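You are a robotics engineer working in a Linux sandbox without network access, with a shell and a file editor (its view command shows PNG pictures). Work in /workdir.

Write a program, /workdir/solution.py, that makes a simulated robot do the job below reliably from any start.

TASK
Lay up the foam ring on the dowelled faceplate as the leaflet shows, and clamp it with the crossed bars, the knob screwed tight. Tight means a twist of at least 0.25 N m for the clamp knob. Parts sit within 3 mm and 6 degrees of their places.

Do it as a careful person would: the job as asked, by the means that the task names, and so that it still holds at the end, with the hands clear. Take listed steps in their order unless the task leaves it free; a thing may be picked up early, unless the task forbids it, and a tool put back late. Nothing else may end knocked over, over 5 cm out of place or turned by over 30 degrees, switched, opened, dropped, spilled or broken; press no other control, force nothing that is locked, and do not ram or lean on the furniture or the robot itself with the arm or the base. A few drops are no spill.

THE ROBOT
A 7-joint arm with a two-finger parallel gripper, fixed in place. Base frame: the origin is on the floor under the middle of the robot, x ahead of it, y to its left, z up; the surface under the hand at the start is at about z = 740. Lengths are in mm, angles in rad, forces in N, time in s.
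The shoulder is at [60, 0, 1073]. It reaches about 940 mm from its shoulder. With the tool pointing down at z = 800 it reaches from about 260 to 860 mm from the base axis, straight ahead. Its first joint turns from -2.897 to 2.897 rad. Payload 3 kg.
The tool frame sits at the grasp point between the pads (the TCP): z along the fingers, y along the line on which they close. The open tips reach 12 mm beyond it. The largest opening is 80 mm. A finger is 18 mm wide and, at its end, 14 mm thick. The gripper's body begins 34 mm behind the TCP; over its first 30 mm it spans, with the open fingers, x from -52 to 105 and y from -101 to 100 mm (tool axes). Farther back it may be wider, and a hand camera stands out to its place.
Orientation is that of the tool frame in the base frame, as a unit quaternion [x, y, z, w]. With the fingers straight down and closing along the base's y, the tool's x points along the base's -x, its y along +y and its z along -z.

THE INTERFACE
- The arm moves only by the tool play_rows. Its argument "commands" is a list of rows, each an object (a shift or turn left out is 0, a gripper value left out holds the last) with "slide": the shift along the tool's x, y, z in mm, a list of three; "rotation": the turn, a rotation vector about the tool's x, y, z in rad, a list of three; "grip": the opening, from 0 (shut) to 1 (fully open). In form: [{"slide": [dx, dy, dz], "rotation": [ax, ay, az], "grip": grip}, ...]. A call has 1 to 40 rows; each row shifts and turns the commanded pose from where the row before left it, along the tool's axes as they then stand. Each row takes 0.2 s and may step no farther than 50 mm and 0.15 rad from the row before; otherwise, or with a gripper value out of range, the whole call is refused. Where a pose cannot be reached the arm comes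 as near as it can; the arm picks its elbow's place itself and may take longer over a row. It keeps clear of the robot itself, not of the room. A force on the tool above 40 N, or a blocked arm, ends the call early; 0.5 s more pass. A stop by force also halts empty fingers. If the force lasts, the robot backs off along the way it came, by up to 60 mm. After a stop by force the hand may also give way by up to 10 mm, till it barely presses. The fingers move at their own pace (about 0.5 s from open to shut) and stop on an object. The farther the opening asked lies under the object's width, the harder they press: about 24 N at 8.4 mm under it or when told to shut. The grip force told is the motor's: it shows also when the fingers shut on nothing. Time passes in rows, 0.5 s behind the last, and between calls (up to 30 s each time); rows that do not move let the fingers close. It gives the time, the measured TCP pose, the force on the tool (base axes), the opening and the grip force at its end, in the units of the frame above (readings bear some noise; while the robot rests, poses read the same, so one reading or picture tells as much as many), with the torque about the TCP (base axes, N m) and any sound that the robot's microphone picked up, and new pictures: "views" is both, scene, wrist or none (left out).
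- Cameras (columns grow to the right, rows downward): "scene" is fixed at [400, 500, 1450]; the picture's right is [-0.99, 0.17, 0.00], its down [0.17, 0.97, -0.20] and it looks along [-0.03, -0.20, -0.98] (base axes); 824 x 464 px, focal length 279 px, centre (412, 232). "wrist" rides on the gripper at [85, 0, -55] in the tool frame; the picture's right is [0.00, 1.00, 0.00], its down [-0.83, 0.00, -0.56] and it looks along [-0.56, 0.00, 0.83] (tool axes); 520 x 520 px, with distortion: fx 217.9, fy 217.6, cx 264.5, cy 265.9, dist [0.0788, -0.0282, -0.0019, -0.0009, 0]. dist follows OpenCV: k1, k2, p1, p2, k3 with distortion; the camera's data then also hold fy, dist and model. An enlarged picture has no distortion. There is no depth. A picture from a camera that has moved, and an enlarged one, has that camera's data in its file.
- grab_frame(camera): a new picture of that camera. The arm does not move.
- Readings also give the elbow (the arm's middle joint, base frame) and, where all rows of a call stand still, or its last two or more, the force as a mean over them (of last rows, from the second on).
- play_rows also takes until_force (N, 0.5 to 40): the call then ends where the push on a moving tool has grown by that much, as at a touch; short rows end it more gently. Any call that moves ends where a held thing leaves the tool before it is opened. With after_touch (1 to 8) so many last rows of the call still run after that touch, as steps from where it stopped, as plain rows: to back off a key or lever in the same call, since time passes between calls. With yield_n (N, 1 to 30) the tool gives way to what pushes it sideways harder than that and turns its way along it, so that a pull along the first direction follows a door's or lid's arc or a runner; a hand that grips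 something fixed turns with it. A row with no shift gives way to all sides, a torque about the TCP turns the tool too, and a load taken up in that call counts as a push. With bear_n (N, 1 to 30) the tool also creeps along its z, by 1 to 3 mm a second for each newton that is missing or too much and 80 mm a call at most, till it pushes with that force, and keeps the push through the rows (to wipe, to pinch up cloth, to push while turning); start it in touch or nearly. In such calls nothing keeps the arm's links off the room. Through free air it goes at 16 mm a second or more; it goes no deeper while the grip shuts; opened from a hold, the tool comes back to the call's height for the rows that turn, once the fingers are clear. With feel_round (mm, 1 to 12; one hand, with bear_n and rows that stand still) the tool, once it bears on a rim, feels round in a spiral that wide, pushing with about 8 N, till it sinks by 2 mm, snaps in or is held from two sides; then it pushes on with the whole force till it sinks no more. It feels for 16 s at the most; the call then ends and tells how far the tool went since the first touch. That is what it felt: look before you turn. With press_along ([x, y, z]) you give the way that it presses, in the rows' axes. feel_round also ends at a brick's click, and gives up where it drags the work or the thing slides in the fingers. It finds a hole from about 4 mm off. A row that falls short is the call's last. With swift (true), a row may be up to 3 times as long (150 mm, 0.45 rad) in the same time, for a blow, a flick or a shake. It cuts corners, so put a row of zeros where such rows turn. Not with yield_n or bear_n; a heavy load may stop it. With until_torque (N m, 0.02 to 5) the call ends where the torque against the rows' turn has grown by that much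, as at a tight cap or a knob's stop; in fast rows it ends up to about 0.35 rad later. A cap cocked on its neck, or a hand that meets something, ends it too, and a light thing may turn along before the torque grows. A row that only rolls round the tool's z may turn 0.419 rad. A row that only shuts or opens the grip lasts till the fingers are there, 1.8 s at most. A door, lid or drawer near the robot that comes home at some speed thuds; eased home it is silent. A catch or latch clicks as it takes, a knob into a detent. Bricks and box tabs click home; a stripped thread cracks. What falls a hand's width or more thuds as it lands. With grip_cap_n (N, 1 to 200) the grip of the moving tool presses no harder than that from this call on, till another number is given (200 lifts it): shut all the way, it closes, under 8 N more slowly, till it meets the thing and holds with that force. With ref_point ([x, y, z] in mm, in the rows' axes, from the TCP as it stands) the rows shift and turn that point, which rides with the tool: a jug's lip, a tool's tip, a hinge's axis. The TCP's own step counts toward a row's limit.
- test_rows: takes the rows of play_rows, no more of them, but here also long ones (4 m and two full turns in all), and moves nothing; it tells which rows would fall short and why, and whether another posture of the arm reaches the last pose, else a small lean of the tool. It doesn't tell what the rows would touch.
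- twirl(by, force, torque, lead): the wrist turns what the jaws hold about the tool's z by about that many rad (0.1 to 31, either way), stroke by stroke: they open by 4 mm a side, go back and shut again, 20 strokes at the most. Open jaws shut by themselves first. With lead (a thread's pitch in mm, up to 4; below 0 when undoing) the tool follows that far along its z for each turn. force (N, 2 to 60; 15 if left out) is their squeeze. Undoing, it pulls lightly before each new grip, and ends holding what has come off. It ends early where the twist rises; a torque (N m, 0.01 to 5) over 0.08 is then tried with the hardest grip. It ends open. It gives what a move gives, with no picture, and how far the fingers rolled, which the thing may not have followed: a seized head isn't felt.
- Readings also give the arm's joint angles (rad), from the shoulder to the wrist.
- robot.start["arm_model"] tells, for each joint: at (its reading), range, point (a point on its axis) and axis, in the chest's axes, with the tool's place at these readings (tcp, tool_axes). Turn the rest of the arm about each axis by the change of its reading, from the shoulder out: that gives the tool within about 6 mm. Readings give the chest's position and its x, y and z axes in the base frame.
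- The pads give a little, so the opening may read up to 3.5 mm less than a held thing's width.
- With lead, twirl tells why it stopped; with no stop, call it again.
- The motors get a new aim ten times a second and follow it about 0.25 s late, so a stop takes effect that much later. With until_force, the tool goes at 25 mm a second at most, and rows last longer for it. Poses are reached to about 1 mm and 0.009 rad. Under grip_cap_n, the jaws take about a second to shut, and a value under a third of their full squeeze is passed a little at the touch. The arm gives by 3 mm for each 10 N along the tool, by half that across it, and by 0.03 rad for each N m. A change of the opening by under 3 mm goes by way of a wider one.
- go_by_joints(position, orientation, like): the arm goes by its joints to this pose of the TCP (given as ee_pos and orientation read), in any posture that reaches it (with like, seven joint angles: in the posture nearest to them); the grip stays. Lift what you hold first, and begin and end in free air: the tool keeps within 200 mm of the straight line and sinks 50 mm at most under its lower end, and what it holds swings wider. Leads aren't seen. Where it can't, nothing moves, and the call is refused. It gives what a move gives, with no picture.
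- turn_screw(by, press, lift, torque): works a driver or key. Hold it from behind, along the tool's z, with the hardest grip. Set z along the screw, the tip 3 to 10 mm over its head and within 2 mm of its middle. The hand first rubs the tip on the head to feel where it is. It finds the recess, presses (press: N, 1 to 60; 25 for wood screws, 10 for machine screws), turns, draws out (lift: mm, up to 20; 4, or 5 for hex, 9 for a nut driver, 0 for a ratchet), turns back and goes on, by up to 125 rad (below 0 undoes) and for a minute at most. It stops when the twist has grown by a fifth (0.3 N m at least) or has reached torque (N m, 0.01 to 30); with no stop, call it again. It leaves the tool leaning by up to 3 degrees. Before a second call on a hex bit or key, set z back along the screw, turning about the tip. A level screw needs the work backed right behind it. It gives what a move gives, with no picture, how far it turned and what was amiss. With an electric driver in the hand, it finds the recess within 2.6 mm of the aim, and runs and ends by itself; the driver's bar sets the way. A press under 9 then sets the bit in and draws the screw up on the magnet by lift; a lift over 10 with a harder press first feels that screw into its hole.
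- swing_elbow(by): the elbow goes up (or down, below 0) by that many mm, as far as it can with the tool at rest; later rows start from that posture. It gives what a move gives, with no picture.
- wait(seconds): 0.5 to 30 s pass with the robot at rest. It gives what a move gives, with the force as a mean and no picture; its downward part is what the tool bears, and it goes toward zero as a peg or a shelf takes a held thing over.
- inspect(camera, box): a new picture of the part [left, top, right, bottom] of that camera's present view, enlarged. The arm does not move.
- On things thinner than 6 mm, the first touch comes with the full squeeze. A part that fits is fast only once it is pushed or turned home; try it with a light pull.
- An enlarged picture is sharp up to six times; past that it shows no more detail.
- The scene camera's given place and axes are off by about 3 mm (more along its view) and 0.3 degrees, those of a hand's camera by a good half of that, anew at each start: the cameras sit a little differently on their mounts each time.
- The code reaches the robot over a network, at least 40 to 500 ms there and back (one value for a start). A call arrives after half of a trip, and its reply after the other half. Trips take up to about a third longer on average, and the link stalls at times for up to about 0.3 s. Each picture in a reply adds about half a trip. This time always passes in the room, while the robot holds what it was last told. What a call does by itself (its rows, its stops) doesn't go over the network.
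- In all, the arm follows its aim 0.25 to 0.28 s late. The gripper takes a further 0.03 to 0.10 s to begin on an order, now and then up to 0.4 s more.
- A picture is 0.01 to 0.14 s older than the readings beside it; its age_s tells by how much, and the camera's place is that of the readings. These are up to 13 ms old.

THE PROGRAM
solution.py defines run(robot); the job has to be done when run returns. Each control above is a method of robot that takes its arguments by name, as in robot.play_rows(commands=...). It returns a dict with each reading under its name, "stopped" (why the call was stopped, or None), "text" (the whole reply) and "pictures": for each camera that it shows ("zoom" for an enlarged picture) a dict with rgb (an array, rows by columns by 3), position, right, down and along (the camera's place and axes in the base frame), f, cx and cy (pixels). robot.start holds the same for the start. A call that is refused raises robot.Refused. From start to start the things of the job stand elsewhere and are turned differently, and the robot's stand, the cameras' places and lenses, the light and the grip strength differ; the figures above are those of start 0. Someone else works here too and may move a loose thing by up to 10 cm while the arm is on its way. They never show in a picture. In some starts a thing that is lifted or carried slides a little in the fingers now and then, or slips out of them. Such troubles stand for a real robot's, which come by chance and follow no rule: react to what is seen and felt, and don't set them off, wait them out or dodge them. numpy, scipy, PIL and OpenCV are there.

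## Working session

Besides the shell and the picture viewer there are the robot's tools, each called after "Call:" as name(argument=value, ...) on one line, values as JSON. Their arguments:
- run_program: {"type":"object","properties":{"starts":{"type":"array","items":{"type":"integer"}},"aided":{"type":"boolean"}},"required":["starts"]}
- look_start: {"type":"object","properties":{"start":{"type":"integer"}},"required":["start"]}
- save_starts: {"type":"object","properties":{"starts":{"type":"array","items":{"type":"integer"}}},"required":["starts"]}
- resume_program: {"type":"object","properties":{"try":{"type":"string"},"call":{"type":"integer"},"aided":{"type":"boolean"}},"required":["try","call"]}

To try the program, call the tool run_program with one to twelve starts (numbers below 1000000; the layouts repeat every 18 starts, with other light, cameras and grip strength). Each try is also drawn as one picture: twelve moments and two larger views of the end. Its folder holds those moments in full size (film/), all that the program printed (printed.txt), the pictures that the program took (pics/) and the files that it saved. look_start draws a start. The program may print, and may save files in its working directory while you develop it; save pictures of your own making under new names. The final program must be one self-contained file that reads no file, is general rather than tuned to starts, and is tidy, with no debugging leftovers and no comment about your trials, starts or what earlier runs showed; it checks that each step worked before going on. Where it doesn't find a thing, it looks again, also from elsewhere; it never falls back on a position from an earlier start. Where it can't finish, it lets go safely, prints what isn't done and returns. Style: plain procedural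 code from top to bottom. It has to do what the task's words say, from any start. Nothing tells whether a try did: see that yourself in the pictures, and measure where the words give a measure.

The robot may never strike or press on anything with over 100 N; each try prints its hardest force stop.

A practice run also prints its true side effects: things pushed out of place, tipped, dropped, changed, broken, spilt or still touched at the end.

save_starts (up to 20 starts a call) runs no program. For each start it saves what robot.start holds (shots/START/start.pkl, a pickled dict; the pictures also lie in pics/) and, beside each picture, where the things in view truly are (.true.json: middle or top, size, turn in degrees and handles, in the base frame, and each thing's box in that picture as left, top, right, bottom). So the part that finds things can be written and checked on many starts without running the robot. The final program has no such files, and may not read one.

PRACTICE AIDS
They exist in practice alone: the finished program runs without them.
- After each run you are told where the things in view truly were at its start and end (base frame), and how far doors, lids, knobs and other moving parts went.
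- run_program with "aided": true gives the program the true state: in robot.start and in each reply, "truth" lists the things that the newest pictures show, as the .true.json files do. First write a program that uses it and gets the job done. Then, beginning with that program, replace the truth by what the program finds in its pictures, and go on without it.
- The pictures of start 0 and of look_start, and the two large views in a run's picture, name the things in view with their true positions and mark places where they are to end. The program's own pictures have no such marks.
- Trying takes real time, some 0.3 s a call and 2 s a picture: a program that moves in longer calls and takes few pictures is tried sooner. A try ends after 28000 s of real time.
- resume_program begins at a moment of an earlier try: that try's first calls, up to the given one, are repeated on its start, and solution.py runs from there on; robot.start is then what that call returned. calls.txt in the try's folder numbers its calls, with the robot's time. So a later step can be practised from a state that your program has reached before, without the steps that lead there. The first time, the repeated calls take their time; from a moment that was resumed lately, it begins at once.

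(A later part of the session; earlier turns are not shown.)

```bash
cd /workdir; ls; ls src runs; wc -l src/*; cat src/a_kit.py
```

```text
cal14.npy
devlib.py
lib.py
m1.py
m2.py
m3.py
pics
runs
shots
solution.py
src
start0
t1.py
tile.py
truth.py
runs:
002_start14
003_start14
004_start14
005_start9
006_start14
007_start14
008_start14
009_start7

src:
a_kit.py
b_arm.py
c_vision.py
d_plate.py
debug.py
run_survey.py
  237 src/a_kit.py
   79 src/b_arm.py
  264 src/c_vision.py
  139 src/d_plate.py
   22 src/debug.py
   12 src/run_survey.py
  753 total
"""Lay up the foam ring on the dowelled faceplate and clamp it, in the leaflet's order.

Lengths are in mm, angles in rad. A pose is a 4x4 matrix in the base frame. A part's own frame lies in its top
face, z up: at its hole, or for a foam segment at the centre of the ring, with x through the segment's middle.
"""
import cv2
import numpy as np
from scipy import ndimage
from scipy.spatial.transform import Rotation

# ---------------------------------------------------------------- the kit and the robot

STEPS = ['prop'] + ['green'] * 4 + ['cream'] * 4 + ['pink'] * 4 + ['plain', 'blue', 'washer', 'knob']
SEGMENTS = {'green': (109.0, 30.0), 'cream': (105.0, 15.0), 'pink': (101.0, 30.0)}    # outer radius, holes' degrees
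ROUNDS = {'prop': 17.0, 'washer': 16.0, 'knob': 22.0}                                 # outer radius
BARS = ('plain', 'blue')
HEIGHT = dict(prop=75.0, green=25.0, cream=25.0, pink=25.0, plain=20.0, blue=20.0, washer=10.0, knob=28.0)
SEAT = dict(prop=75.0, green=25.0, cream=50.0, pink=75.0, plain=95.0, blue=95.0, washer=105.0, knob=133.0)
RING_INNER, SEGMENT_HOLE, STUD_HOLE = 63.1, 4.8, 5.8
BAR_HALF_LENGTH, BAR_HALF_WIDTH, NOTCH_HALF = 100.0, 17.0, 17.9
PLATE_RADIUS, PLATE_HEIGHT, DOWEL_HEIGHT, STUD_HEIGHT = 120.0, 21.0, 90.0, 122.5
DOWEL_ANGLES = np.radians([quarter + side for quarter in (0, 90, 180, 270) for side in (-15, 15)])
DOWELS = 84.1 * np.c_[np.cos(DOWEL_ANGLES), np.sin(DOWEL_ANGLES)]
THREAD_PITCH, KNOB_TORQUE = 1.5, 0.45

# Hue (degrees) and range of saturation in the plane of log(R/G), log(B/G), against the grey of the table.
COLOURS = dict(green=(-160, 0.18, 2.0), cream=(-70, 0.10, 0.42), pink=(-5, 0.18, 0.9), blue=(135, 0.22, 3.0),
               plain=(-58, 0.30, 1.3), prop=(-58, 0.30, 1.3), plate=(-33, 0.35, 1.5))

TABLE_GUESS = 740.0
SHOULDER = np.array([60.0, 0.0, 1073.0])
WRIST_NEAR, WRIST_FAR = 222.0, 709.0        # usable distances from the shoulder to the wrist
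YAW_RANGE = (-1.75, 3.3)                    # usable yaw of the tool against the arm's direction
CAMERA_PLACE = np.array([85.0, -1.0, -55.5])
CAMERA_AXES = np.array([[0.0, 1.0, 0.0], [-0.827, 0.0, -0.562], [-0.562, 0.0, 0.827]])
UP = np.array([0.0, 0.0, 1.0])

job = {}    # what is known of the arm, the table and the parts


# ---------------------------------------------------------------- poses

def pose(place=(0, 0, 0), turn=(0, 0, 0)):
    matrix = np.eye(4)
    matrix[:3, :3] = cv2.Rodrigues(np.array(turn, float))[0]
    matrix[:3, 3] = place
    return matrix


def flat(x, y, z, yaw=0.0):
    return pose((x, y, z), (0, 0, yaw))


def tool_down(place, yaw, pitch=0.0):
    """Fingers down, the camera behind them as seen along yaw; a positive pitch swings the tips backward."""
    return flat(*place, yaw) @ pose(turn=(0, np.pi + pitch, 0))


def shifted(matrix, shift):
    return pose(shift) @ matrix


def raised(matrix, height):
    return shifted(matrix, (0, 0, height))


def at_height(matrix, z):
    return raised(matrix, z - matrix[2, 3])


def inverse(matrix):
    return np.linalg.inv(matrix)


def apply(matrix, points):
    return np.asarray(points, float) @ matrix[:3, :3].T + matrix[:3, 3]


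def turn_of(matrix):
    return Rotation.from_matrix(matrix[:3, :3]).as_rotvec()


def angle_between(a, b):
    return np.linalg.norm(turn_of(inverse(a) @ b))


def yaw_of(matrix):
    return np.arctan2(matrix[1, 0], matrix[0, 0])


def lean_of(matrix):
    return np.arccos(min(1.0, abs(matrix[2, 2])))


def direction(angle):
    return np.array([np.cos(angle), np.sin(angle), 0.0])


def polar(place):
    x, y = np.asarray(place[:2]) - SHOULDER[:2]
    return np.hypot(x, y), np.arctan2(y, x)


def lean_and_yaw(tool):
    """Splits the tool's orientation into its lean from straight down and its yaw, unwound as the wrist has it."""
    axis = np.cross(-UP, tool[:3, 2])
    lean = axis / max(np.linalg.norm(axis), 1e-9) * np.arccos(np.clip(-tool[2, 2], -1, 1))
    upright = pose(turn=-lean) @ tool
    middle = polar(tool[:3, 3])[1] + np.mean(YAW_RANGE)
    yaw = np.arctan2(-upright[1, 0], -upright[0, 0])
    return lean, middle + (yaw - middle + np.pi) % (2 * np.pi) - np.pi


def wrist_turn(tool):
    return lean_and_yaw(tool)[1] - polar(tool[:3, 3])[1]


def in_reach(tool):
    flange = tool[:3, 3] - 207.0 * tool[:3, 2] - SHOULDER
    along = flange @ tool[:3, 2]
    across = np.linalg.norm(flange - along * tool[:3, 2])
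    return WRIST_NEAR < np.hypot(along, across - 88.0) < WRIST_FAR and YAW_RANGE[0] < wrist_turn(tool) < YAW_RANGE[1]


# ---------------------------------------------------------------- shapes

def own_middle(kind):
    """The middle of the part's top face, in its own frame."""
    return np.array([0.92 * (SEGMENTS[kind][0] + RING_INNER) / 2 if kind in SEGMENTS else 0.0, 0.0, 0.0])


def middle(kind, where):
    return apply(where, own_middle(kind))


def outline_distance(kind, x, y):
    """Signed distance from the part's outline as seen from above, in its own frame."""
    if kind in SEGMENTS:
        radius = np.hypot(x, y)
        a, b = np.maximum(radius - SEGMENTS[kind][0], RING_INNER - radius), (np.abs(y) - x) * np.sqrt(0.5)
    elif kind in BARS:
        a, b = np.abs(x) - BAR_HALF_LENGTH, np.abs(y) - BAR_HALF_WIDTH
    else:
        return np.hypot(x, y) - ROUNDS.get(kind, PLATE_RADIUS)
    return beyond_both(a, b)


def beyond_both(a, b):
    return np.hypot(np.maximum(a, 0), np.maximum(b, 0)) + np.minimum(np.maximum(a, b), 0)


def arc_edge(centre, radius, count, span=np.pi, outward=1, cap=1):
    """Edge samples, one to a row: point, tangent, normal of the side face, normal of the top or bottom face."""
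    angles = np.linspace(-span, span, count, endpoint=span < np.pi)
    radial = np.c_[np.cos(angles), np.sin(angles), np.zeros(count)]
    return np.c_[centre + radius * radial, np.cross(UP, radial), outward * radial, np.tile(cap * UP, (count, 1))]


def line_edge(start, end, count, side, cap=1):
    tangent = np.subtract(end, start) / np.linalg.norm(np.subtract(end, start))
    return np.c_[np.linspace(start, end, count), np.tile(np.r_[tangent, side, cap * UP], (count, 1))]


def hole_edge(centre, radius, cap=1):
    return arc_edge(centre, radius, 20, outward=0, cap=cap)


def segment_edges(kind):
    outer, holes = SEGMENTS[kind]
    edges = []
    for z, cap in ((0.0, 1), (-HEIGHT[kind], -1)):
        edges += [arc_edge((0, 0, z), outer, 36, 0.74, 1, cap), arc_edge((0, 0, z), RING_INNER, 24, 0.72, -1, cap)]
        for side in (-1, 1):
            along, out = direction(side * np.pi / 4), direction(side * 3 * np.pi / 4)
            origin = z * UP - 0.5 * out
            edges.append(line_edge(origin + (RING_INNER + 3) * along, origin + (outer - 3) * along, 14, out, cap))
            edges.append(hole_edge(z * UP + np.hypot(*DOWELS[0]) * direction(side * np.radians(holes)),
                                   SEGMENT_HOLE, cap))
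    return edges


def bar_edges(kind):
    length, width, notched = BAR_HALF_LENGTH, BAR_HALF_WIDTH, 1 if kind == 'plain' else -1
    edges = []
    for z, cap in ((0.0, 1), (-HEIGHT[kind], -1)):
        floor = -HEIGHT[kind] / 2 if cap == notched else z
        edges.append(hole_edge((0, 0, floor), STUD_HOLE, cap))
        for s in (-1, 1):
            edges += [line_edge((e * 21, s * width, z), (e * 97, s * width, z), 16, (0, s, 0), cap) for e in (-1, 1)]
            edges.append(line_edge((-14, s * width, floor), (14, s * width, floor), 6, (0, s, 0), cap))
            edges.append(line_edge((s * length, -14, z), (s * length, 14, z), 14, (s, 0, 0), cap))
            if cap == notched:
                edges.append(line_edge((s * NOTCH_HALF, -14, z), (s * NOTCH_HALF, 14, z), 10, (-s, 0, 0), cap))
    return edges


def round_edges(kind):
    radius, depth = ROUNDS[kind], 16.0 if kind == 'knob' else HEIGHT[kind]
    hole = 5.3 if kind == 'knob' else STUD_HOLE
    return [arc_edge((0, 0, 0), radius, 48), hole_edge((0, 0, 0), hole),
            arc_edge((0, 0, -depth), radius, 48, cap=-1), hole_edge((0, 0, -HEIGHT[kind]), hole, -1)]


EDGES = {kind: np.vstack(segment_edges(kind)) for kind in SEGMENTS}
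EDGES.update({kind: np.vstack(bar_edges(kind)) for kind in BARS})
EDGES.update({kind: np.vstack(round_edges(kind)) for kind in ROUNDS})
EDGES['rim'] = arc_edge((0, 0, 0), PLATE_RADIUS, 90)
EDGES['tips'] = np.vstack([arc_edge((x, y, DOWEL_HEIGHT), 2.1, 12) for x, y in DOWELS])
EDGES['plate'] = np.vstack([EDGES['rim'], EDGES['tips'], arc_edge((0, 0, STUD_HEIGHT), 4.0, 16)])


def box_points(low, high, spacing=8.0):
    axes = [np.linspace(a, b, int(np.ceil((b - a) / spacing)) + 1) for a, b in zip(low, high)]
    points = np.stack(np.meshgrid(*axes), -1).reshape(-1, 3)
    return points[((points == low) | (points == high)).any(1)]


def finger_boxes(opening):
    boxes = []
    for inner, outer, near, far in ((0, 14, -8, 12), (4, 21, -21, -8), (4, 27, -34, -21)):
        inner, outer = inner + opening / 2, outer + opening / 2
        boxes += [((-9, inner, near), (9, outer, far)), ((-9, -outer, near), (9, -inner, far))]
    return boxes


HAND_BODY = np.vstack([box_points((-21, -101, -50), (21, 101, -34), 7.0),
                       box_points((-31, -104, -100), (31, 104, -55), 15.0),
                       box_points((-53, -35, -100), (-31, 35, -55), 12.0),
                       box_points((72, -16, -80), (108, 16, -40)),
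                       box_points((31, -8, -100), (85, 8, -66), 12.0),
                       box_points((-65, -90, -190), (65, 90, -105), 30.0)])


def finger_points(opening):
    return np.vstack([box_points(low, high, 7.0) for low, high in finger_boxes(opening)])
```

```bash
cd /workdir; cat src/b_arm.py src/c_vision.py
```

```text
# ---------------------------------------------------------------- the arm

def tool_now():
    reading = job['reading']
    return pose(reading['ee_pos'], Rotation.from_quat(reading['orientation']).as_rotvec())


def note(reading, aim=None):
    """Takes in a reply and keeps track of the commanded pose. Tells whether the arm got to the aim."""
    job['reading'] = reading
    tool = tool_now()
    arrived = (aim is not None and not reading['stopped'] and np.linalg.norm(tool[:3, 3] - aim[:3, 3]) < 4.5
               and angle_between(tool, aim) < 0.03)
    job['aim'] = aim if arrived else tool
    return arrived


def rows_between(start, end, step):
    turn = turn_of(inverse(start) @ end)
    shift = end[:3, 3] - start[:3, 3]
    count = int(max(1, np.ceil(np.linalg.norm(shift) / step), np.ceil(np.linalg.norm(turn) / 0.14)))
    axes = [(start @ pose(turn=turn * i / count))[:3, :3] for i in range(count)]
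    return [{'slide': (a.T @ shift / count).tolist(), 'rotation': (turn / count).tolist()} for a in axes]


def follow(path, step=45.0, opening=None, **options):
    """Moves the tool through the poses of the path. Tells whether it got to the last one."""
    rows, aims = [], []
    aim = job['aim']
    for end in path:
        for row in rows_between(aim, end, step):
            aim = aim @ pose(row['slide'], row['rotation'])
            rows.append(row)
            aims.append(aim)
    if opening is not None:
        rows[0]['grip'] = min(opening / 80.0, 1.0)
    for first in range(0, len(rows), 40):
        reply = job['robot'].play_rows(commands=rows[first:first + 40], **options)
        if not note(reply, aims[first:first + 40][-1]):
            return False
    return True


def set_grip(opening):
    note(job['robot'].play_rows(commands=[{'grip': min(opening / 80.0, 1.0)}]), job['aim'])
    return job['reading']['opening']


def level_path(start, end):
    """Straight from pose to pose, round the zone too near the shoulder, the wrist turning within its range."""
    (lean_a, yaw_a), (lean_b, yaw_b) = lean_and_yaw(start), lean_and_yaw(end)
    nearest = min(polar(start[:3, 3])[0], polar(end[:3, 3])[0], 360.0)
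    count = int(max(1, np.ceil(np.linalg.norm(end[:3, 3] - start[:3, 3]) / 38), np.ceil(abs(yaw_b - yaw_a) / 0.125),
                    np.ceil(np.linalg.norm(lean_b - lean_a) / 0.06)))
    path = []
    for share in np.arange(1, count + 1) / count:
        place = start[:3, 3] + share * (end[:3, 3] - start[:3, 3])
        radius, azimuth = polar(place)
        place = place + max(0.0, nearest - radius) * direction(azimuth)
        path.append(pose(place, lean_a + share * (lean_b - lean_a)) @ tool_down((0, 0, 0), yaw_a + share * (yaw_b - yaw_a)))
    return path


def travel_height(hanging=15.0):
    return job['table'] + PLATE_HEIGHT + STUD_HEIGHT + hanging + 25.0


def go_to(target, hanging=15.0, opening=None):
    """Up, across above the stud with what hangs under the tool, and down to the target."""
    start, height = job['aim'], travel_height(hanging)
    if np.linalg.norm(target[:2, 3] - start[:2, 3]) < 25 and angle_between(start, target) < 0.3:
        return follow([target], opening=opening)
    job['aim'] = shifted(start, 0.3 * (tool_now()[:3, 3] - start[:3, 3]))
    if start[2, 3] < height - 5 and not follow([at_height(start, height)]):
        return False
    path = level_path(job['aim'], at_height(target, max(height, target[2, 3])))
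    return follow(path + [path[-1], target] if target[2, 3] < height else path, opening=opening)


# ---------------------------------------------------------------- pictures

def make_view(picture, on_hand):
    """An undistorted picture with its camera, its colour gradients and the mask of what the hand leaves free."""
    placed = pose(picture['position'])
    placed[:3, :3] = Rotation.from_matrix(np.c_[picture['right'], picture['down'], picture['along']]).as_matrix()
    rgb = np.asarray(picture['rgb'], np.float32)
    smooth = cv2.GaussianBlur(np.log(rgb + 20), (0, 0), 0.8)
    view = dict(given=placed, camera=placed @ job['mount'] if on_hand else placed, f=picture['f'],
                centre=np.array([picture['cx'], picture['cy']]), log=np.log(cv2.GaussianBlur(rgb, (0, 0), 0.7) + 3),
                dx=cv2.Sobel(smooth, cv2.CV_32F, 1, 0) / 8, dy=cv2.Sobel(smooth, cv2.CV_32F, 0, 1) / 8,
                free=np.zeros(rgb.shape[:2], np.float32))
    view['noise'] = max(0.003, float(np.median(np.linalg.norm(view['dx'], axis=2))))
    view['free'][2:-2, 2:-2] = 1
    if on_hand:
        view['free'][max(0, int(picture['cy'] + 0.78 * picture['f'])):] = 0
        for low, high in finger_boxes(job['reading']['opening']):
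            corners = project(view, apply(tool_now(), box_points(np.array(low) - 1.0, np.array(high) + 1.0, 99)))[0]
            cv2.fillConvexPoly(view['free'], cv2.convexHull(np.round(corners).astype(np.int32)), 0)
    return view


def take_view(points=None):
    """A picture from the hand's camera, enlarged to these points."""
    box = [0, 0, 520, 520]
    if points is not None:
        seen = (apply(inverse(tool_now()), points) - CAMERA_PLACE) @ CAMERA_AXES.T
        pixels = np.clip(265 + 222 * seen[:, :2] / np.maximum(seen[:, 2:], 10), 0, (520, 455))
        half = np.clip(np.ptp(pixels, axis=0).max() / 2 + 8, 45, 260)
        centre = np.clip((pixels.min(0) + pixels.max(0)) / 2, half, 520 - half)
        box = [int(v) for v in (*(centre - half), *(centre + half))]
    return make_view(job['robot'].inspect(camera='wrist', box=box)['pictures']['zoom'], True)


def surroundings(kind, where, margin):
    points = apply(where, EDGES[kind][::5, :3])
    return np.vstack([points + shift for shift in margin * np.vstack([np.eye(3)[:2], -np.eye(3)[:2]])])


def project(view, points, camera=None):
    camera = view['camera'] if camera is None else camera
    seen = (points - camera[:3, 3]) @ camera[:3, :3]
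    depth = np.maximum(seen[..., 2], 1.0)
    return view['centre'] + view['f'] * seen[..., :2] / depth[..., None], depth


def sample(image, pixels):
    pixels = np.clip(pixels, -9, 9999).astype(np.float32)
    return cv2.remap(image, pixels[..., 0], pixels[..., 1], cv2.INTER_LINEAR)


def on_plane(view, image, grid, z):
    """The image as it lies on the level plane at z, at the grid's points."""
    return sample(image, project(view, np.dstack([grid, np.full(grid.shape[:2], z)]))[0])


def make_grid(centre, half, cell):
    steps = np.arange(-np.ceil(half / cell), np.ceil(half / cell) + 1) * cell
    return np.stack(np.meshgrid(centre[0] + steps, centre[1] + steps), -1)


# ---------------------------------------------------------------- fitting a shape to the edges in a picture

def match_edges(view, edges, where, span):
    """For each visible sample of the edges: the picture's best edge within span mm, and how far off it lies."""
    axes = where[:3, :3].T
    points = apply(where, edges[:, :3])
    sight = view['camera'][:3, 3] - points
    sight /= np.linalg.norm(sight, axis=1)[:, None]
    facing = np.maximum((edges[:, 6:9] @ axes * sight).sum(1), (edges[:, 9:12] @ axes * sight).sum(1))
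    pixels, depth = project(view, points)
    seen = (facing > 0.1) & (depth > 15) & (sample(view['free'], pixels[None])[0] > 0.9)
    if seen.sum() < 8:
        return None
    pixels, scale = pixels[seen], view['f'] / depth[seen]
    along = project(view, points[seen] + 0.2 * edges[seen, 3:6] @ axes)[0] - pixels
    along /= np.linalg.norm(along, axis=1)[:, None] + 1e-9
    across = np.c_[-along[:, 1], along[:, 0]]
    reach = np.maximum(span * scale, 1.5)
    steps = np.linspace(-1, 1, 2 * int(np.clip(reach.max(), 8, 40)) + 1)
    probes = pixels[:, None] + across[:, None] * (reach[:, None] * steps)[..., None]
    dx, dy = sample(view['dx'], probes), sample(view['dy'], probes)
    slope = [np.linalg.norm(dx * d[:, :1, None] + dy * d[:, 1:, None], axis=2) for d in (across, along)]
    strength = (slope[0] - 0.7 * slope[1]) * sample(view['free'], probes)
    peaks = (strength[:, 1:-1] >= strength[:, :-2]) & (strength[:, 1:-1] >= strength[:, 2:])
    best = 1 + np.argmax(peaks * np.sqrt(np.maximum(strength[:, 1:-1], 0)) * np.exp(-steps[1:-1] ** 2), axis=1)
    row = np.arange(len(best))
    before, peak, after = (strength[row, best + i] for i in (-1, 0, 1))
    between = np.clip((after - before) / (2 * (2 * peak - before - after) + 1e-9), -0.5, 0.5)
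    off = (steps[best] + between * (steps[1] - steps[0])) * reach
    found = peaks[row, best - 1] & (peak > 2.5 * view['noise'])
    return dict(seen=seen, points=edges[seen, :3][found], pixels=(pixels + across * off[:, None])[found],
                across=across[found], spread=np.maximum(0.35 * span * scale, 0.5)[found],
                agrees=found & (np.abs(off) < np.maximum(0.6 * scale, 0.9)))


def edge_misfit(view, match, where, camera=None):
    pixels = project(view, apply(where, match['points']), camera)[0]
    return ((pixels - match['pixels']) * match['across']).sum(1) / match['spread']


def robust_solve(misfit, values, leeway):
    """A few steps of least squares that ignore outliers; each value is held to zero within its leeway."""
    free = np.flatnonzero(leeway)
    nudges = np.eye(len(values))[free] * leeway * 1e-3
    values = values.copy()
    for _ in range(3):
        errors = misfit(values)
        slopes = np.array([(misfit(values + nudge) - errors) / 1e-3 for nudge in nudges])
        weighted = slopes / (1 + errors ** 2)
        step = np.linalg.solve(weighted @ slopes.T + np.eye(len(free)), weighted @ errors + values[free] / leeway[free])
        values[free] -= step * leeway[free]
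    return values


def fit_shape(view, kind, guess, leeway, spans=(5, 3, 2, 1.2, 0.8)):
    """Fits the pose, free by leeway (shifts and turns in the part's axes). Gives it with the share of edges met."""
    pivot, values, where = pose(own_middle(kind)), np.zeros(6), guess
    before, after = guess @ pivot, inverse(pivot)
    for span in spans:
        match = match_edges(view, EDGES[kind], where, span)
        if match is None or len(match['points']) < 8:
            return where, 0.0
        values = robust_solve(lambda v: edge_misfit(view, match, before @ pose(v[:3], v[3:]) @ after),
                              values, np.array(leeway, float))
        where = before @ pose(values[:3], values[3:]) @ after
    return where, edges_met(view, kind, where)


def edges_met(view, kind, where):
    match = match_edges(view, EDGES[kind], where, 1.0)
    return 0.0 if match is None else match['agrees'].sum() / max(len(match['agrees']), 0.25 * len(EDGES[kind]))


def lying_leeway(kind):
    return (10, 10, 0, 0, 0, 0 if kind in ROUNDS or kind == 'rim' else 0.2)


# ---------------------------------------------------------------- finding things

def grey_of(view, grid):
    """The table's colour: the median of the duller half of what lies at the grid's points."""
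    colours = on_plane(view, view['log'], grid, job['table'])[on_plane(view, view['free'], grid, job['table']) > 0.9]
    tint = np.linalg.norm(colours - colours.mean(1, keepdims=True), axis=1)
    return np.median(colours[tint <= np.median(tint)], axis=0)


def colour_map(view, kind, grey):
    """For each pixel, from 0 to 1: how much it looks like this kind of part."""
    colours = view['log'] - grey
    red, blue = colours[..., 0] - colours[..., 1], colours[..., 2] - colours[..., 1]
    saturation = np.hypot(red, blue)
    if kind == 'knob':
        return np.clip((-0.4 - colours.mean(2)) / 0.25, 0, 1) * np.clip((0.35 - saturation) / 0.1, 0, 1)
    if kind == 'washer':
        return np.clip((0.2 - saturation) / 0.05, 0, 1) * np.clip((colours.mean(2) + 0.7) / 0.2, 0, 1)
    hue, least, most = COLOURS[kind]
    off_hue = np.abs((np.degrees(np.arctan2(blue, red)) - hue + 180) % 360 - 180)
    width = 20 if kind in ('plain', 'prop', 'plate') else 30
    return np.clip(np.minimum((width - off_hue) / 8, np.minimum(saturation / least - 0.8, 1.2 - saturation / most) / 0.25), 0, 1)


def best_places(score, count, least, apart):
    peaks = np.argwhere((score == ndimage.maximum_filter(score, apart)) & (score > least))
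    return sorted(map(tuple, peaks), key=lambda index: -score[index])[:count]


def outline_guesses(view, kind, colour, grid, bottom, top):
    """Poses at which the part's outline fits the patches that have its colour both at its top and at its foot."""
    cell = grid[0, 1, 0] - grid[0, 0, 0]
    free = np.minimum(on_plane(view, view['free'], grid, top), on_plane(view, view['free'], grid, bottom + 3))
    filled = np.minimum(on_plane(view, colour, grid, top), on_plane(view, colour, grid, bottom + 3))
    filled = filled * free + 0.25 * (1 - free)
    patch = make_grid((0, 0), (ROUNDS.get(kind) or (120 if kind == 'plate' else 100)) + 15, cell)
    turns = np.radians(np.arange(0, 360 if kind in SEGMENTS else 180 if kind in BARS else 1, 5))
    scores = []
    for turn in turns:
        own = patch @ flat(0, 0, 0, turn)[:2, :2] + own_middle(kind)[:2]
        distance = outline_distance(kind, own[..., 0], own[..., 1])
        inside, border = distance < -1, (distance > 2) & (distance < 14)
        scores.append(cv2.filter2D(filled, -1, (inside / inside.sum() - border / border.sum()).astype(np.float32)))
    scores = np.array(scores)
    return [flat(*grid[index], top, turns[scores[:, index[0], index[1]].argmax()]) @ pose(-own_middle(kind))
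            for index in best_places(scores.max(0), 6, 0.4, int(50 / cell))]


def ring_guesses(view, kind, centre, half, top):
    """Poses at which the picture shows the round part's rim with the hole inside it."""
    grid = make_grid(centre, half, 1.25)
    shade = cv2.GaussianBlur(on_plane(view, view['log'].mean(2), grid, top), (0, 0), 0.7)
    dx, dy = cv2.Sobel(shade, cv2.CV_32F, 1, 0) / 8, cv2.Sobel(shade, cv2.CV_32F, 0, 1) / 8
    score = on_plane(view, view['free'], grid, top)
    for radius in (ROUNDS[kind], STUD_HOLE):
        total = np.zeros_like(shade)
        for angle in np.arange(24) * np.pi / 12:
            x, y, _ = direction(angle).astype(np.float32)
            slope = np.clip(np.abs(dx * x + dy * y) - 0.7 * np.abs(dy * x - dx * y), 0, 0.03) / 0.03
            total += np.roll(slope, (-round(radius * y / 1.25), -round(radius * x / 1.25)), (0, 1))
        score = score * total / 24
    return [flat(*grid[index], top) for index in best_places(score, 8, 0.12, 15)]


def colour_share(view, kind, colour, where):
    """How much of the visible top face has the part's colour."""
    own = make_grid(own_middle(kind), 100 if kind not in ROUNDS else 20, 4.0).reshape(-1, 2)
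    own = own[(outline_distance(kind, *own.T) < -3) & (np.hypot(*own.T) > 8)]
    pixels = project(view, apply(where, np.c_[own, np.zeros(len(own))]))[0][None]
    free = sample(view['free'], pixels)
    return (sample(colour, pixels) * free).sum() / max(free.sum(), 0.6 * len(own))


def find_parts(view, kind, centre, half):
    """The parts of this kind that lie on the table within half of the centre, as (pose, share of edges met)."""
    colour, top = colour_map(view, kind, job['grey']), job['table'] + HEIGHT[kind]
    if kind == 'washer':
        guesses = ring_guesses(view, kind, centre, half, top)
    else:
        guesses = outline_guesses(view, kind, colour, make_grid(centre, half, 3.0), job['table'], top)
    found = []
    for guess in guesses:
        where, met = fit_shape(view, kind, guess, lying_leeway(kind))
        place = middle(kind, where)
        if (met > 0.6 and colour_share(view, kind, colour, where) > 0.6 and is_open_table(place)
                and all(np.linalg.norm(place - middle(kind, other)) > 20 for other, _ in found)):
            found.append((where, met))
    return found


def is_open_table(place):
    beside_plate = np.linalg.norm(place[:2] - job['plate'][:2, 3]) > PLATE_RADIUS + 5
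    return beside_plate and leaflet_distance(np.array([[*place[:2], job['table']]]))[0] > 5 and polar(place)[0] < 1000


def leaflet_distance(points):
    """How far the points are from the leaflet, which leans back from its foot."""
    if job['leaflet'] is None:
        return np.full(len(points), 999.0)
    own = apply(inverse(job['plate']), points)
    ahead = job['leaflet'][:, 0] + 0.35 * np.maximum(own[:, 2:] + PLATE_HEIGHT, 0) - own[:, :1]
    distance = beyond_both(0.94 * ahead, np.abs(job['leaflet'][:, 1] - own[:, 1:2]) - 6).min(1)
    return np.where(own[:, 2] < 300, distance, 999.0)


def find_leaflet(view):
    """Turns the plate's frame so that its x points at the leaflet, and notes the leaflet's foot."""
    colours = view['log'] - job['grey']
    paper = ((colours.mean(2) > 0.22) & (np.ptp(colours, axis=2) < 0.2)) * view['free']
    own = np.stack(np.meshgrid(np.arange(140.0, 460, 2), np.arange(-440.0, 441, 4)), -1)
    best = 0
    for quarter in range(4):
        plate = job['plate'] @ flat(0, 0, 0, quarter * np.pi / 2)
        if plate[:3, 0] @ direction(polar(plate[:3, 3])[1]) < 0:
            continue
        mask = (on_plane(view, paper, own @ plate[:2, :2].T + plate[:2, 3], job['table']) > 0.5).astype(np.uint8)
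        mask = cv2.morphologyEx(mask, cv2.MORPH_CLOSE, np.ones((3, 5)))
        mask = cv2.morphologyEx(ndimage.binary_fill_holes(mask).astype(np.uint8), cv2.MORPH_OPEN, np.ones((21, 15)))
        rows = np.flatnonzero(mask.any(1))
        if len(rows) > 50 and mask.sum() > best:
            best, chosen, foot = mask.sum(), plate, own[rows, mask[rows].argmax(1)][::3]
    if best:
        job['plate'], job['leaflet'] = chosen, foot
    return best > 0
```

```bash
cd /workdir; cat src/d_plate.py src/run_survey.py src/debug.py truth.py tile.py
```

```text
# ---------------------------------------------------------------- the faceplate and the table

def plate_guesses(view):
    grid = make_grid((300, 0), 800, 6.0)
    near = grid[np.hypot(*(grid - (500, 0)).transpose(2, 0, 1)) < 600][None, ::5]
    colour = colour_map(view, 'plate', grey_of(view, near))
    top = job['table'] + PLATE_HEIGHT
    return [guess for guess in outline_guesses(view, 'plate', colour, grid, top - 8, top)
            if 300 < polar(guess[:3, 3])[0] < 750]


def view_plate(plate, turn, pitch):
    """Looks at the plate with the wrist turned and pitched so."""
    tool = tool_down((0, 0, 0), polar(plate[:3, 3])[1] + turn, pitch)
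    place = plate[:3, 3] + 70 * UP - apply(tool, CAMERA_PLACE + 235 * (CAMERA_AXES[2] - 0.15 * CAMERA_AXES[1]))
    go_to(shifted(tool, place), opening=80)
    return take_view(surroundings('plate', plate, 20))


def fit_plate(view, guess):
    """Fits the plate by its rim, and then its turn by the dowels' tips."""
    rim = fit_shape(view, 'rim', guess, (30, 30, 10, 0, 0, 0), (20, 10, 5, 2, 1))[0]
    shade = view['log'][..., 1]
    turns = np.radians(np.arange(-45, 45, 0.5))
    tips = np.array([apply(rim @ flat(0, 0, 0, turn), np.c_[DOWELS, np.full(8, DOWEL_HEIGHT)]) for turn in turns])
    light = cv2.GaussianBlur(shade, (0, 0), 4) - cv2.GaussianBlur(shade, (0, 0), 9)
    score = np.minimum(sample(light, project(view, tips)[0]), 0.15).sum(1)
    fits = [fit_shape(view, 'plate', rim @ flat(0, 0, 0, turns[index[0]]), (3, 3, 4, 0.01, 0.01, 0.05), (3, 2, 1.2, 0.8))
            for index in best_places(score, 4, -9, 7)]
    where = max(fits, key=lambda fit: fit[1])[0]
    return where, edges_met(view, 'tips', where)


def calibrate(views, fits):
    """Solves for the plate's pose and the camera's seat on its mount, from views all round the plate."""
    first = flat(*fits[0][:3, 3], yaw_of(fits[0]))
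    values = np.zeros(10)
    for span in (2.0, 1.2, 0.8):
        matches = [match_edges(view, EDGES['plate'], fit, span) for view, fit in zip(views, fits)]

        def misfit(v):
            plate, mount = first @ flat(*v[:4]), pose(v[4:7], v[7:])
            return np.concatenate([edge_misfit(view, match, plate, view['given'] @ mount)
                                   for view, match in zip(views, matches)])

        for _ in range(4):
            values = robust_solve(misfit, values, np.array([20, 20, 20, 0.1, 3, 3, 4, 0.006, 0.006, 0.006]))
    job['plate'], job['mount'] = first @ flat(*values[:4]), pose(values[4:7], values[7:])
    job['table'] = job['plate'][2, 3] - PLATE_HEIGHT
    for view in views:
        view['camera'] = view['given'] @ job['mount']
    return min(edges_met(view, 'tips', job['plate']) for view in views)


def measure_plate(guess):
    views, fits = [], []
    for turn, pitch in ((0.0, 0.5), (-1.3, 0.0), (1.3, -0.2), (2.9, 0.0), (0.6, 0.15)):
        view = view_plate(guess, turn, pitch)
        where, met = fit_plate(view, guess)
        if met > 0.5:
            views.append(view)
            fits.append(where)
            guess = flat(*where[:3, 3], yaw_of(where))
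        elif not views:
            return False
    if len(views) < 4 or calibrate(views, fits) < 0.5:
        return False
    ring = arc_edge(job['plate'][:3, 3], PLATE_RADIUS + 25, 200)[None, :, :2]
    job['grey'] = np.median([grey_of(view, ring) for view in views], axis=0)
    return True


def look_over(place, height):
    """A wide picture of the table round this place, from about that height."""
    radius, azimuth = polar(place)
    tool = np.clip(radius - 0.25 * height + 70, 400, 660) * direction(azimuth) + SHOULDER
    go_to(tool_down((*tool[:2], job['table'] + height - 70), azimuth, 0.2), opening=80)
    return take_view()


def locate_plate():
    """Finds the plate in the scene camera's picture, or else by looking round with the hand's camera."""
    for azimuth in (None, 0.0, 0.8, -0.8, None):
        if azimuth is None:
            view = make_view(job['robot'].grab_frame(camera='scene')['pictures']['scene'], False)
        else:
            view = look_over(SHOULDER + 500 * direction(azimuth), 430)
        if any(measure_plate(guess) for guess in plate_guesses(view)[:2]):
            return True
    return False


def kinds_left():
    return list(dict.fromkeys(STEPS[len(job['placed']):]))


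def update_parts(view, centre, half):
    """Brings the list of loose parts up to date with what this picture shows round the centre."""
    for kind in kinds_left():
        known = [part for part in job['parts'] if part['kind'] == kind]
        for where, met in find_parts(view, kind, centre, half):
            place = middle(kind, where)
            same = [part for part in known if np.linalg.norm(middle(kind, part['pose']) - place) < 25]
            part = same[0] if same else dict(kind=kind)
            part.update(pose=where, met=met, view=view)
            if not same:
                job['parts'].append(part)
        for part in known:
            points = apply(part['pose'], EDGES[kind][:, :3])
            in_sight = sample(view['free'], project(view, points)[0][None]).mean() > 0.85
            gone = colour_share(view, kind, colour_map(view, kind, job['grey']), part['pose']) < 0.5
            if part['view'] is not view and in_sight and (gone or edges_met(view, kind, part['pose']) < 0.3):
                forget(part)


def forget(part):
    job['parts'] = [other for other in job['parts'] if other is not part]


def missing_kinds():
    left = STEPS[len(job['placed']):]
    return [kind for kind in kinds_left() if sum(part['kind'] == kind for part in job['parts']) < left.count(kind)]


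def survey(enough):
    """Looks over the table, from high up and then from nearer, till enough() holds."""
    places = [(90, 0, 420), (90, 400, 420), (90, -400, 420)]
    places += [(ahead, side, 300) for ahead in (200, -40) for side in (0, 270, -270, 520, -520)]
    for ahead, side, height in places:
        place = apply(job['plate'], (ahead, side, 0))
        view = look_over(place, height)
        if job['leaflet'] is None and side == 0:
            find_leaflet(view)
        update_parts(view, place, 0.95 * height)
        if enough():
            return True
    return False


def run(robot):
    job.update(robot=robot, table=TABLE_GUESS, mount=np.eye(4), leaflet=None, parts=[], placed=[])
    note(robot.start)
    print('plate', locate_plate(), job['plate'][:3,3], np.degrees(yaw_of(job['plate'])), 'mount', job['mount'][:3,3], turn_of(job['mount']), 'grey', job['grey'])
    n = [0]
    def enough():
        n[0] += 1
        return n[0] >= 3 and not missing_kinds() or n[0] >= 5
    survey(enough)
    print('leaflet', None if job['leaflet'] is None else job['leaflet'][::4].tolist(), np.degrees(yaw_of(job['plate'])))
    print('missing', missing_kinds(), n)
    print([(p['kind'], np.round(middle(p['kind'], p['pose'])[:2]).tolist(), round(float(p['met']), 2)) for p in job['parts']])


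# ---- development hooks
import pickle as _pickle, time as _time
np.set_printoptions(precision=3, suppress=True, linewidth=200)
_views = []
_make_view = make_view
def make_view(picture, on_hand):
    view = _make_view(picture, on_hand)
    view['n'] = len(_views)
    _views.append(dict(picture=dict(picture), on_hand=on_hand, reading={k: job['reading'][k] for k in ('t', 'ee_pos', 'orientation', 'opening')},
                       job={k: job[k] for k in job if k in ('table', 'mount', 'plate', 'grey', 'leaflet')}, placed=list(job['placed'])))
    _views[-1]['picture']['rgb'] = cv2.imencode('.png', picture['rgb'])[1]
    return view
_run = run
def run(robot):
    t0 = _time.process_time()
    try:
        _run(robot)
    finally:
        _pickle.dump(_views, open('views.pkl', 'wb'))
        print('cpu', round(_time.process_time() - t0), 'views', len(_views))
import json,pickle,numpy as np
def things(i):
    t={}
    for c in ['scene','wrist']:
        for th in json.load(open(f'/workdir/shots/{i}/pics/000_{c}.true.json'))['things']:
            t[(th['name'],tuple(th.get('centre',[])))]=th
    return list(t.values())
import sys
from PIL import Image
out=sys.argv[1]; n=int(sys.argv[2]); fs=sys.argv[3:]
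ims=[]
for f in fs:
    rot=0
    if f.endswith('@r'): f=f[:-2]; rot=180
    ims.append(Image.open(f).convert('RGB').rotate(rot))
w=max(i.size[0] for i in ims); h=max(i.size[1] for i in ims)
W=Image.new('RGB',(w*n,h*((len(ims)+n-1)//n)))
for j,i in enumerate(ims): W.paste(i,((j%n)*w,(j//n)*h))
W.save(out)
```

View /workdir/start0/pics/000_scene.png

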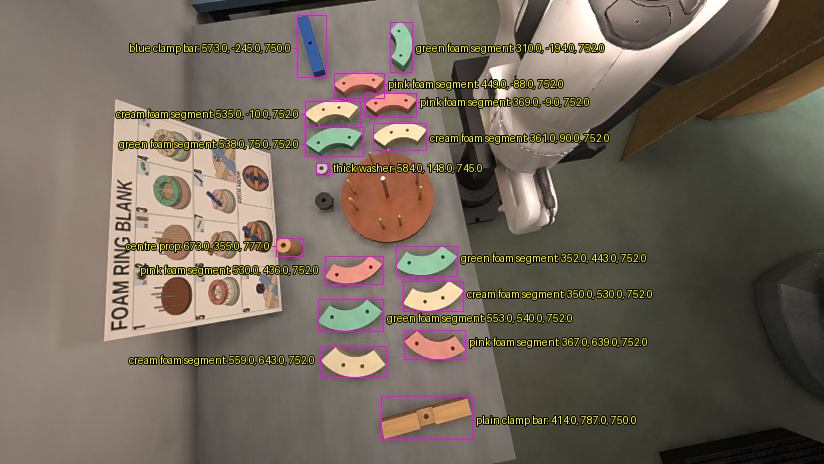

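View /workdir/start0/pics/000_wrist.png

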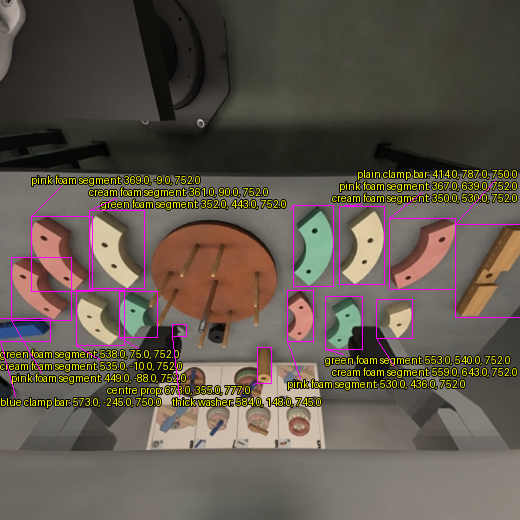

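```bash
cd /workdir; cat src/a_kit.py src/b_arm.py src/c_vision.py src/d_plate.py src/run_survey.py src/debug.py > solution.py; python3 -c "import solution"
```

```text
(no output)
```

Call:
run_program(starts=[0,7])

```text
start 0: the program ran to its end; ended at 39 s after 17 calls; force stops 0; side effects: none; picture: runs/010_start0/film.png
truly, at the start (base frame, mm): green foam segment middle [352.0, 443.0, 752.0], turned 0.0 degrees; green foam segment middle [553.0, 540.0, 752.0], turned -1.0 degrees; green foam segment middle [310.0, -194.0, 752.0], turned 85.0 degrees; green foam segment middle [538.0, 75.0, 752.0], turned -179.0 degrees; cream foam segment middle [350.0, 530.0, 752.0], turned 2.0 degrees; cream foam segment middle [559.0, 643.0, 752.0], turned -13.0 degrees; cream foam segment middle [361.0, 90.0, 752.0], turned 179.0 degrees; cream foam segment middle [535.0, -10.0, 752.0], turned 179.0 degrees; pink foam segment middle [367.0, 639.0, 752.0], turned -17.0 degrees; pink foam segment middle [530.0, 436.0, 752.0], turned 3.0 degrees; pink foam segment middle [369.0, -9.0, 752.0], turned 176.0 degrees; pink foam segment middle [449.0, -88.0, 752.0], turned 178.0 degrees; centre prop middle [673.0, 355.0, 777.0], turned -169.0 degrees; plain clamp bar middle [414.0, 787.0, 750.0], turned -176.0 degrees; blue clamp bar middle [573.0, -245.0, 750.0], turned -82.0 degrees; thick washer middle [584.0, 148.0, 745.0], turned -115.0 degrees
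truly, at the end (base frame, mm): green foam segment middle [352.0, 443.0, 752.0], turned 0.0 degrees; green foam segment middle [553.0, 540.0, 752.0], turned -1.0 degrees; green foam segment middle [310.0, -194.0, 752.0], turned 85.0 degrees; green foam segment middle [538.0, 75.0, 752.0], turned -179.0 degrees; cream foam segment middle [350.0, 530.0, 752.0], turned 2.0 degrees; cream foam segment middle [559.0, 643.0, 752.0], turned -13.0 degrees; cream foam segment middle [361.0, 90.0, 752.0], turned 179.0 degrees; cream foam segment middle [535.0, -10.0, 752.0], turned 179.0 degrees; pink foam segment middle [367.0, 639.0, 752.0], turned -17.0 degrees; pink foam segment middle [530.0, 436.0, 752.0], turned 3.0 degrees; pink foam segment middle [369.0, -9.0, 752.0], turned 176.0 degrees; pink foam segment middle [449.0, -88.0, 752.0], turned 178.0 degrees; centre prop middle [673.0, 355.0, 777.0], turned -169.0 degrees; plain clamp bar middle [414.0, 787.0, 750.0], turned -176.0 degrees; blue clamp bar middle [573.0, -245.0, 750.0], turned -82.0 degrees; thick washer middle [584.0, 148.0, 745.0], turned -115.0 degrees
plate True [420.516 259.405 761.251] 0.04465233699004992 mount [-0.516  0.342 -0.495] [-0.001  0.003 -0.003] grey [4.678 4.649 4.585]
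leaflet [[304.0, -64.0], [304.0, -16.0], [304.0, 32.0], [304.0, 80.0], [330.0, 128.0], [364.0, 176.0], [384.0, 224.0], [384.0, 272.0]] 0.04465233699004992
missing [] [3]
[('prop', [674.0, 354.0], 0.93), ('green', [352.0, 444.0], 1.0), ('green', [538.0, 72.0], 1.0), ('green', [554.0, 541.0], 0.99), ('cream', [360.0, 86.0], 0.91), ('cream', [351.0, 531.0], 0.94), ('cream', [535.0, -13.0], 0.89), ('pink', [449.0, -91.0], 0.99), ('pink', [531.0, 438.0], 0.99), ('pink', [369.0, -13.0], 1.0), ('pink', [369.0, 640.0], 1.0), ('washer', [583.0, 147.0], 1.0), ('knob', [582.0, 244.0], 0.82), ('cream', [560.0, 644.0], 0.87), ('plain', [414.0, 785.0], 0.99), ('green', [308.0, -195.0], 0.99), ('blue', [573.0, -246.0], 0.94)]
cpu 13 views 9

start 7: the program ran to its end; ended at 42 s after 17 calls; force stops 0; side effects: none; picture: runs/010_start7/film.png
truly, at the start (base frame, mm): green foam segment middle [326.0, 443.0, 752.0], turned 3.0 degrees; green foam segment middle [592.0, 545.0, 752.0], turned -16.0 degrees; green foam segment middle [363.0, -106.0, 752.0], turned 174.0 degrees; green foam segment middle [536.0, 78.0, 752.0], turned 173.0 degrees; cream foam segment middle [343.0, 530.0, 752.0], turned -1.0 degrees; cream foam segment middle [533.0, 694.0, 752.0], turned -10.0 degrees; cream foam segment middle [329.0, 77.0, 752.0], turned 180.0 degrees; cream foam segment middle [553.0, -12.0, 752.0], turned -177.0 degrees; pink foam segment middle [335.0, 643.0, 752.0], turned -30.0 degrees; pink foam segment middle [519.0, 440.0, 752.0], turned -7.0 degrees; pink foam segment middle [310.0, -9.0, 752.0], turned 2.0 degrees; pink foam segment middle [560.0, -134.0, 752.0], turned -160.0 degrees; centre prop middle [578.0, 233.0, 777.0], turned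 5.0 degrees; plain clamp bar middle [360.0, 793.0, 750.0], turned -174.0 degrees; blue clamp bar middle [400.0, -248.0, 750.0], turned -10.0 degrees; thick washer middle [575.0, 299.0, 745.0], turned 86.0 degrees
truly, at the end (base frame, mm): green foam segment middle [326.0, 443.0, 752.0], turned 3.0 degrees; green foam segment middle [592.0, 545.0, 752.0], turned -16.0 degrees; green foam segment middle [363.0, -106.0, 752.0], turned 174.0 degrees; green foam segment middle [536.0, 78.0, 752.0], turned 173.0 degrees; cream foam segment middle [343.0, 530.0, 752.0], turned -1.0 degrees; cream foam segment middle [533.0, 694.0, 752.0], turned -10.0 degrees; cream foam segment middle [329.0, 77.0, 752.0], turned 180.0 degrees; cream foam segment middle [553.0, -12.0, 752.0], turned -177.0 degrees; pink foam segment middle [335.0, 643.0, 752.0], turned -30.0 degrees; pink foam segment middle [519.0, 440.0, 752.0], turned -7.0 degrees; pink foam segment middle [310.0, -9.0, 752.0], turned 2.0 degrees; pink foam segment middle [560.0, -134.0, 752.0], turned -160.0 degrees; centre prop middle [578.0, 233.0, 777.0], turned 5.0 degrees; plain clamp bar middle [360.0, 793.0, 750.0], turned -174.0 degrees; blue clamp bar middle [400.0, -248.0, 750.0], turned -10.0 degrees; thick washer middle [575.0, 299.0, 745.0], turned 86.0 degrees
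plate True [419.886 260.344 761.198] -0.05491205608556285 mount [-0.144 -0.115  3.144] [-0.003  0.002  0.001] grey [4.488 4.531 4.526]
leaflet [[400.0, -276.0], [298.0, -228.0], [296.0, -180.0], [296.0, -132.0], [294.0, -84.0], [294.0, -36.0], [290.0, 12.0], [290.0, 60.0], [290.0, 108.0], [290.0, 156.0], [332.0, 204.0]] -0.05491205608556285
missing [] [3]
[('prop', [578.0, 233.0], 0.99), ('green', [325.0, 445.0], 0.99), ('green', [535.0, 75.0], 0.99), ('green', [592.0, 547.0], 0.97), ('cream', [329.0, 75.0], 0.85), ('cream', [552.0, -14.0], 0.89), ('cream', [343.0, 532.0], 0.92), ('pink', [519.0, 443.0], 0.96), ('pink', [336.0, 645.0], 0.98), ('pink', [560.0, -136.0], 0.94), ('pink', [310.0, -6.0], 0.98), ('washer', [574.0, 298.0], 0.98), ('knob', [586.0, 172.0], 0.86), ('cream', [534.0, 696.0], 0.96), ('plain', [361.0, 792.0], 0.99), ('green', [363.0, -108.0], 0.96), ('blue', [400.0, -248.0], 0.97)]
cpu 13 views 9
```

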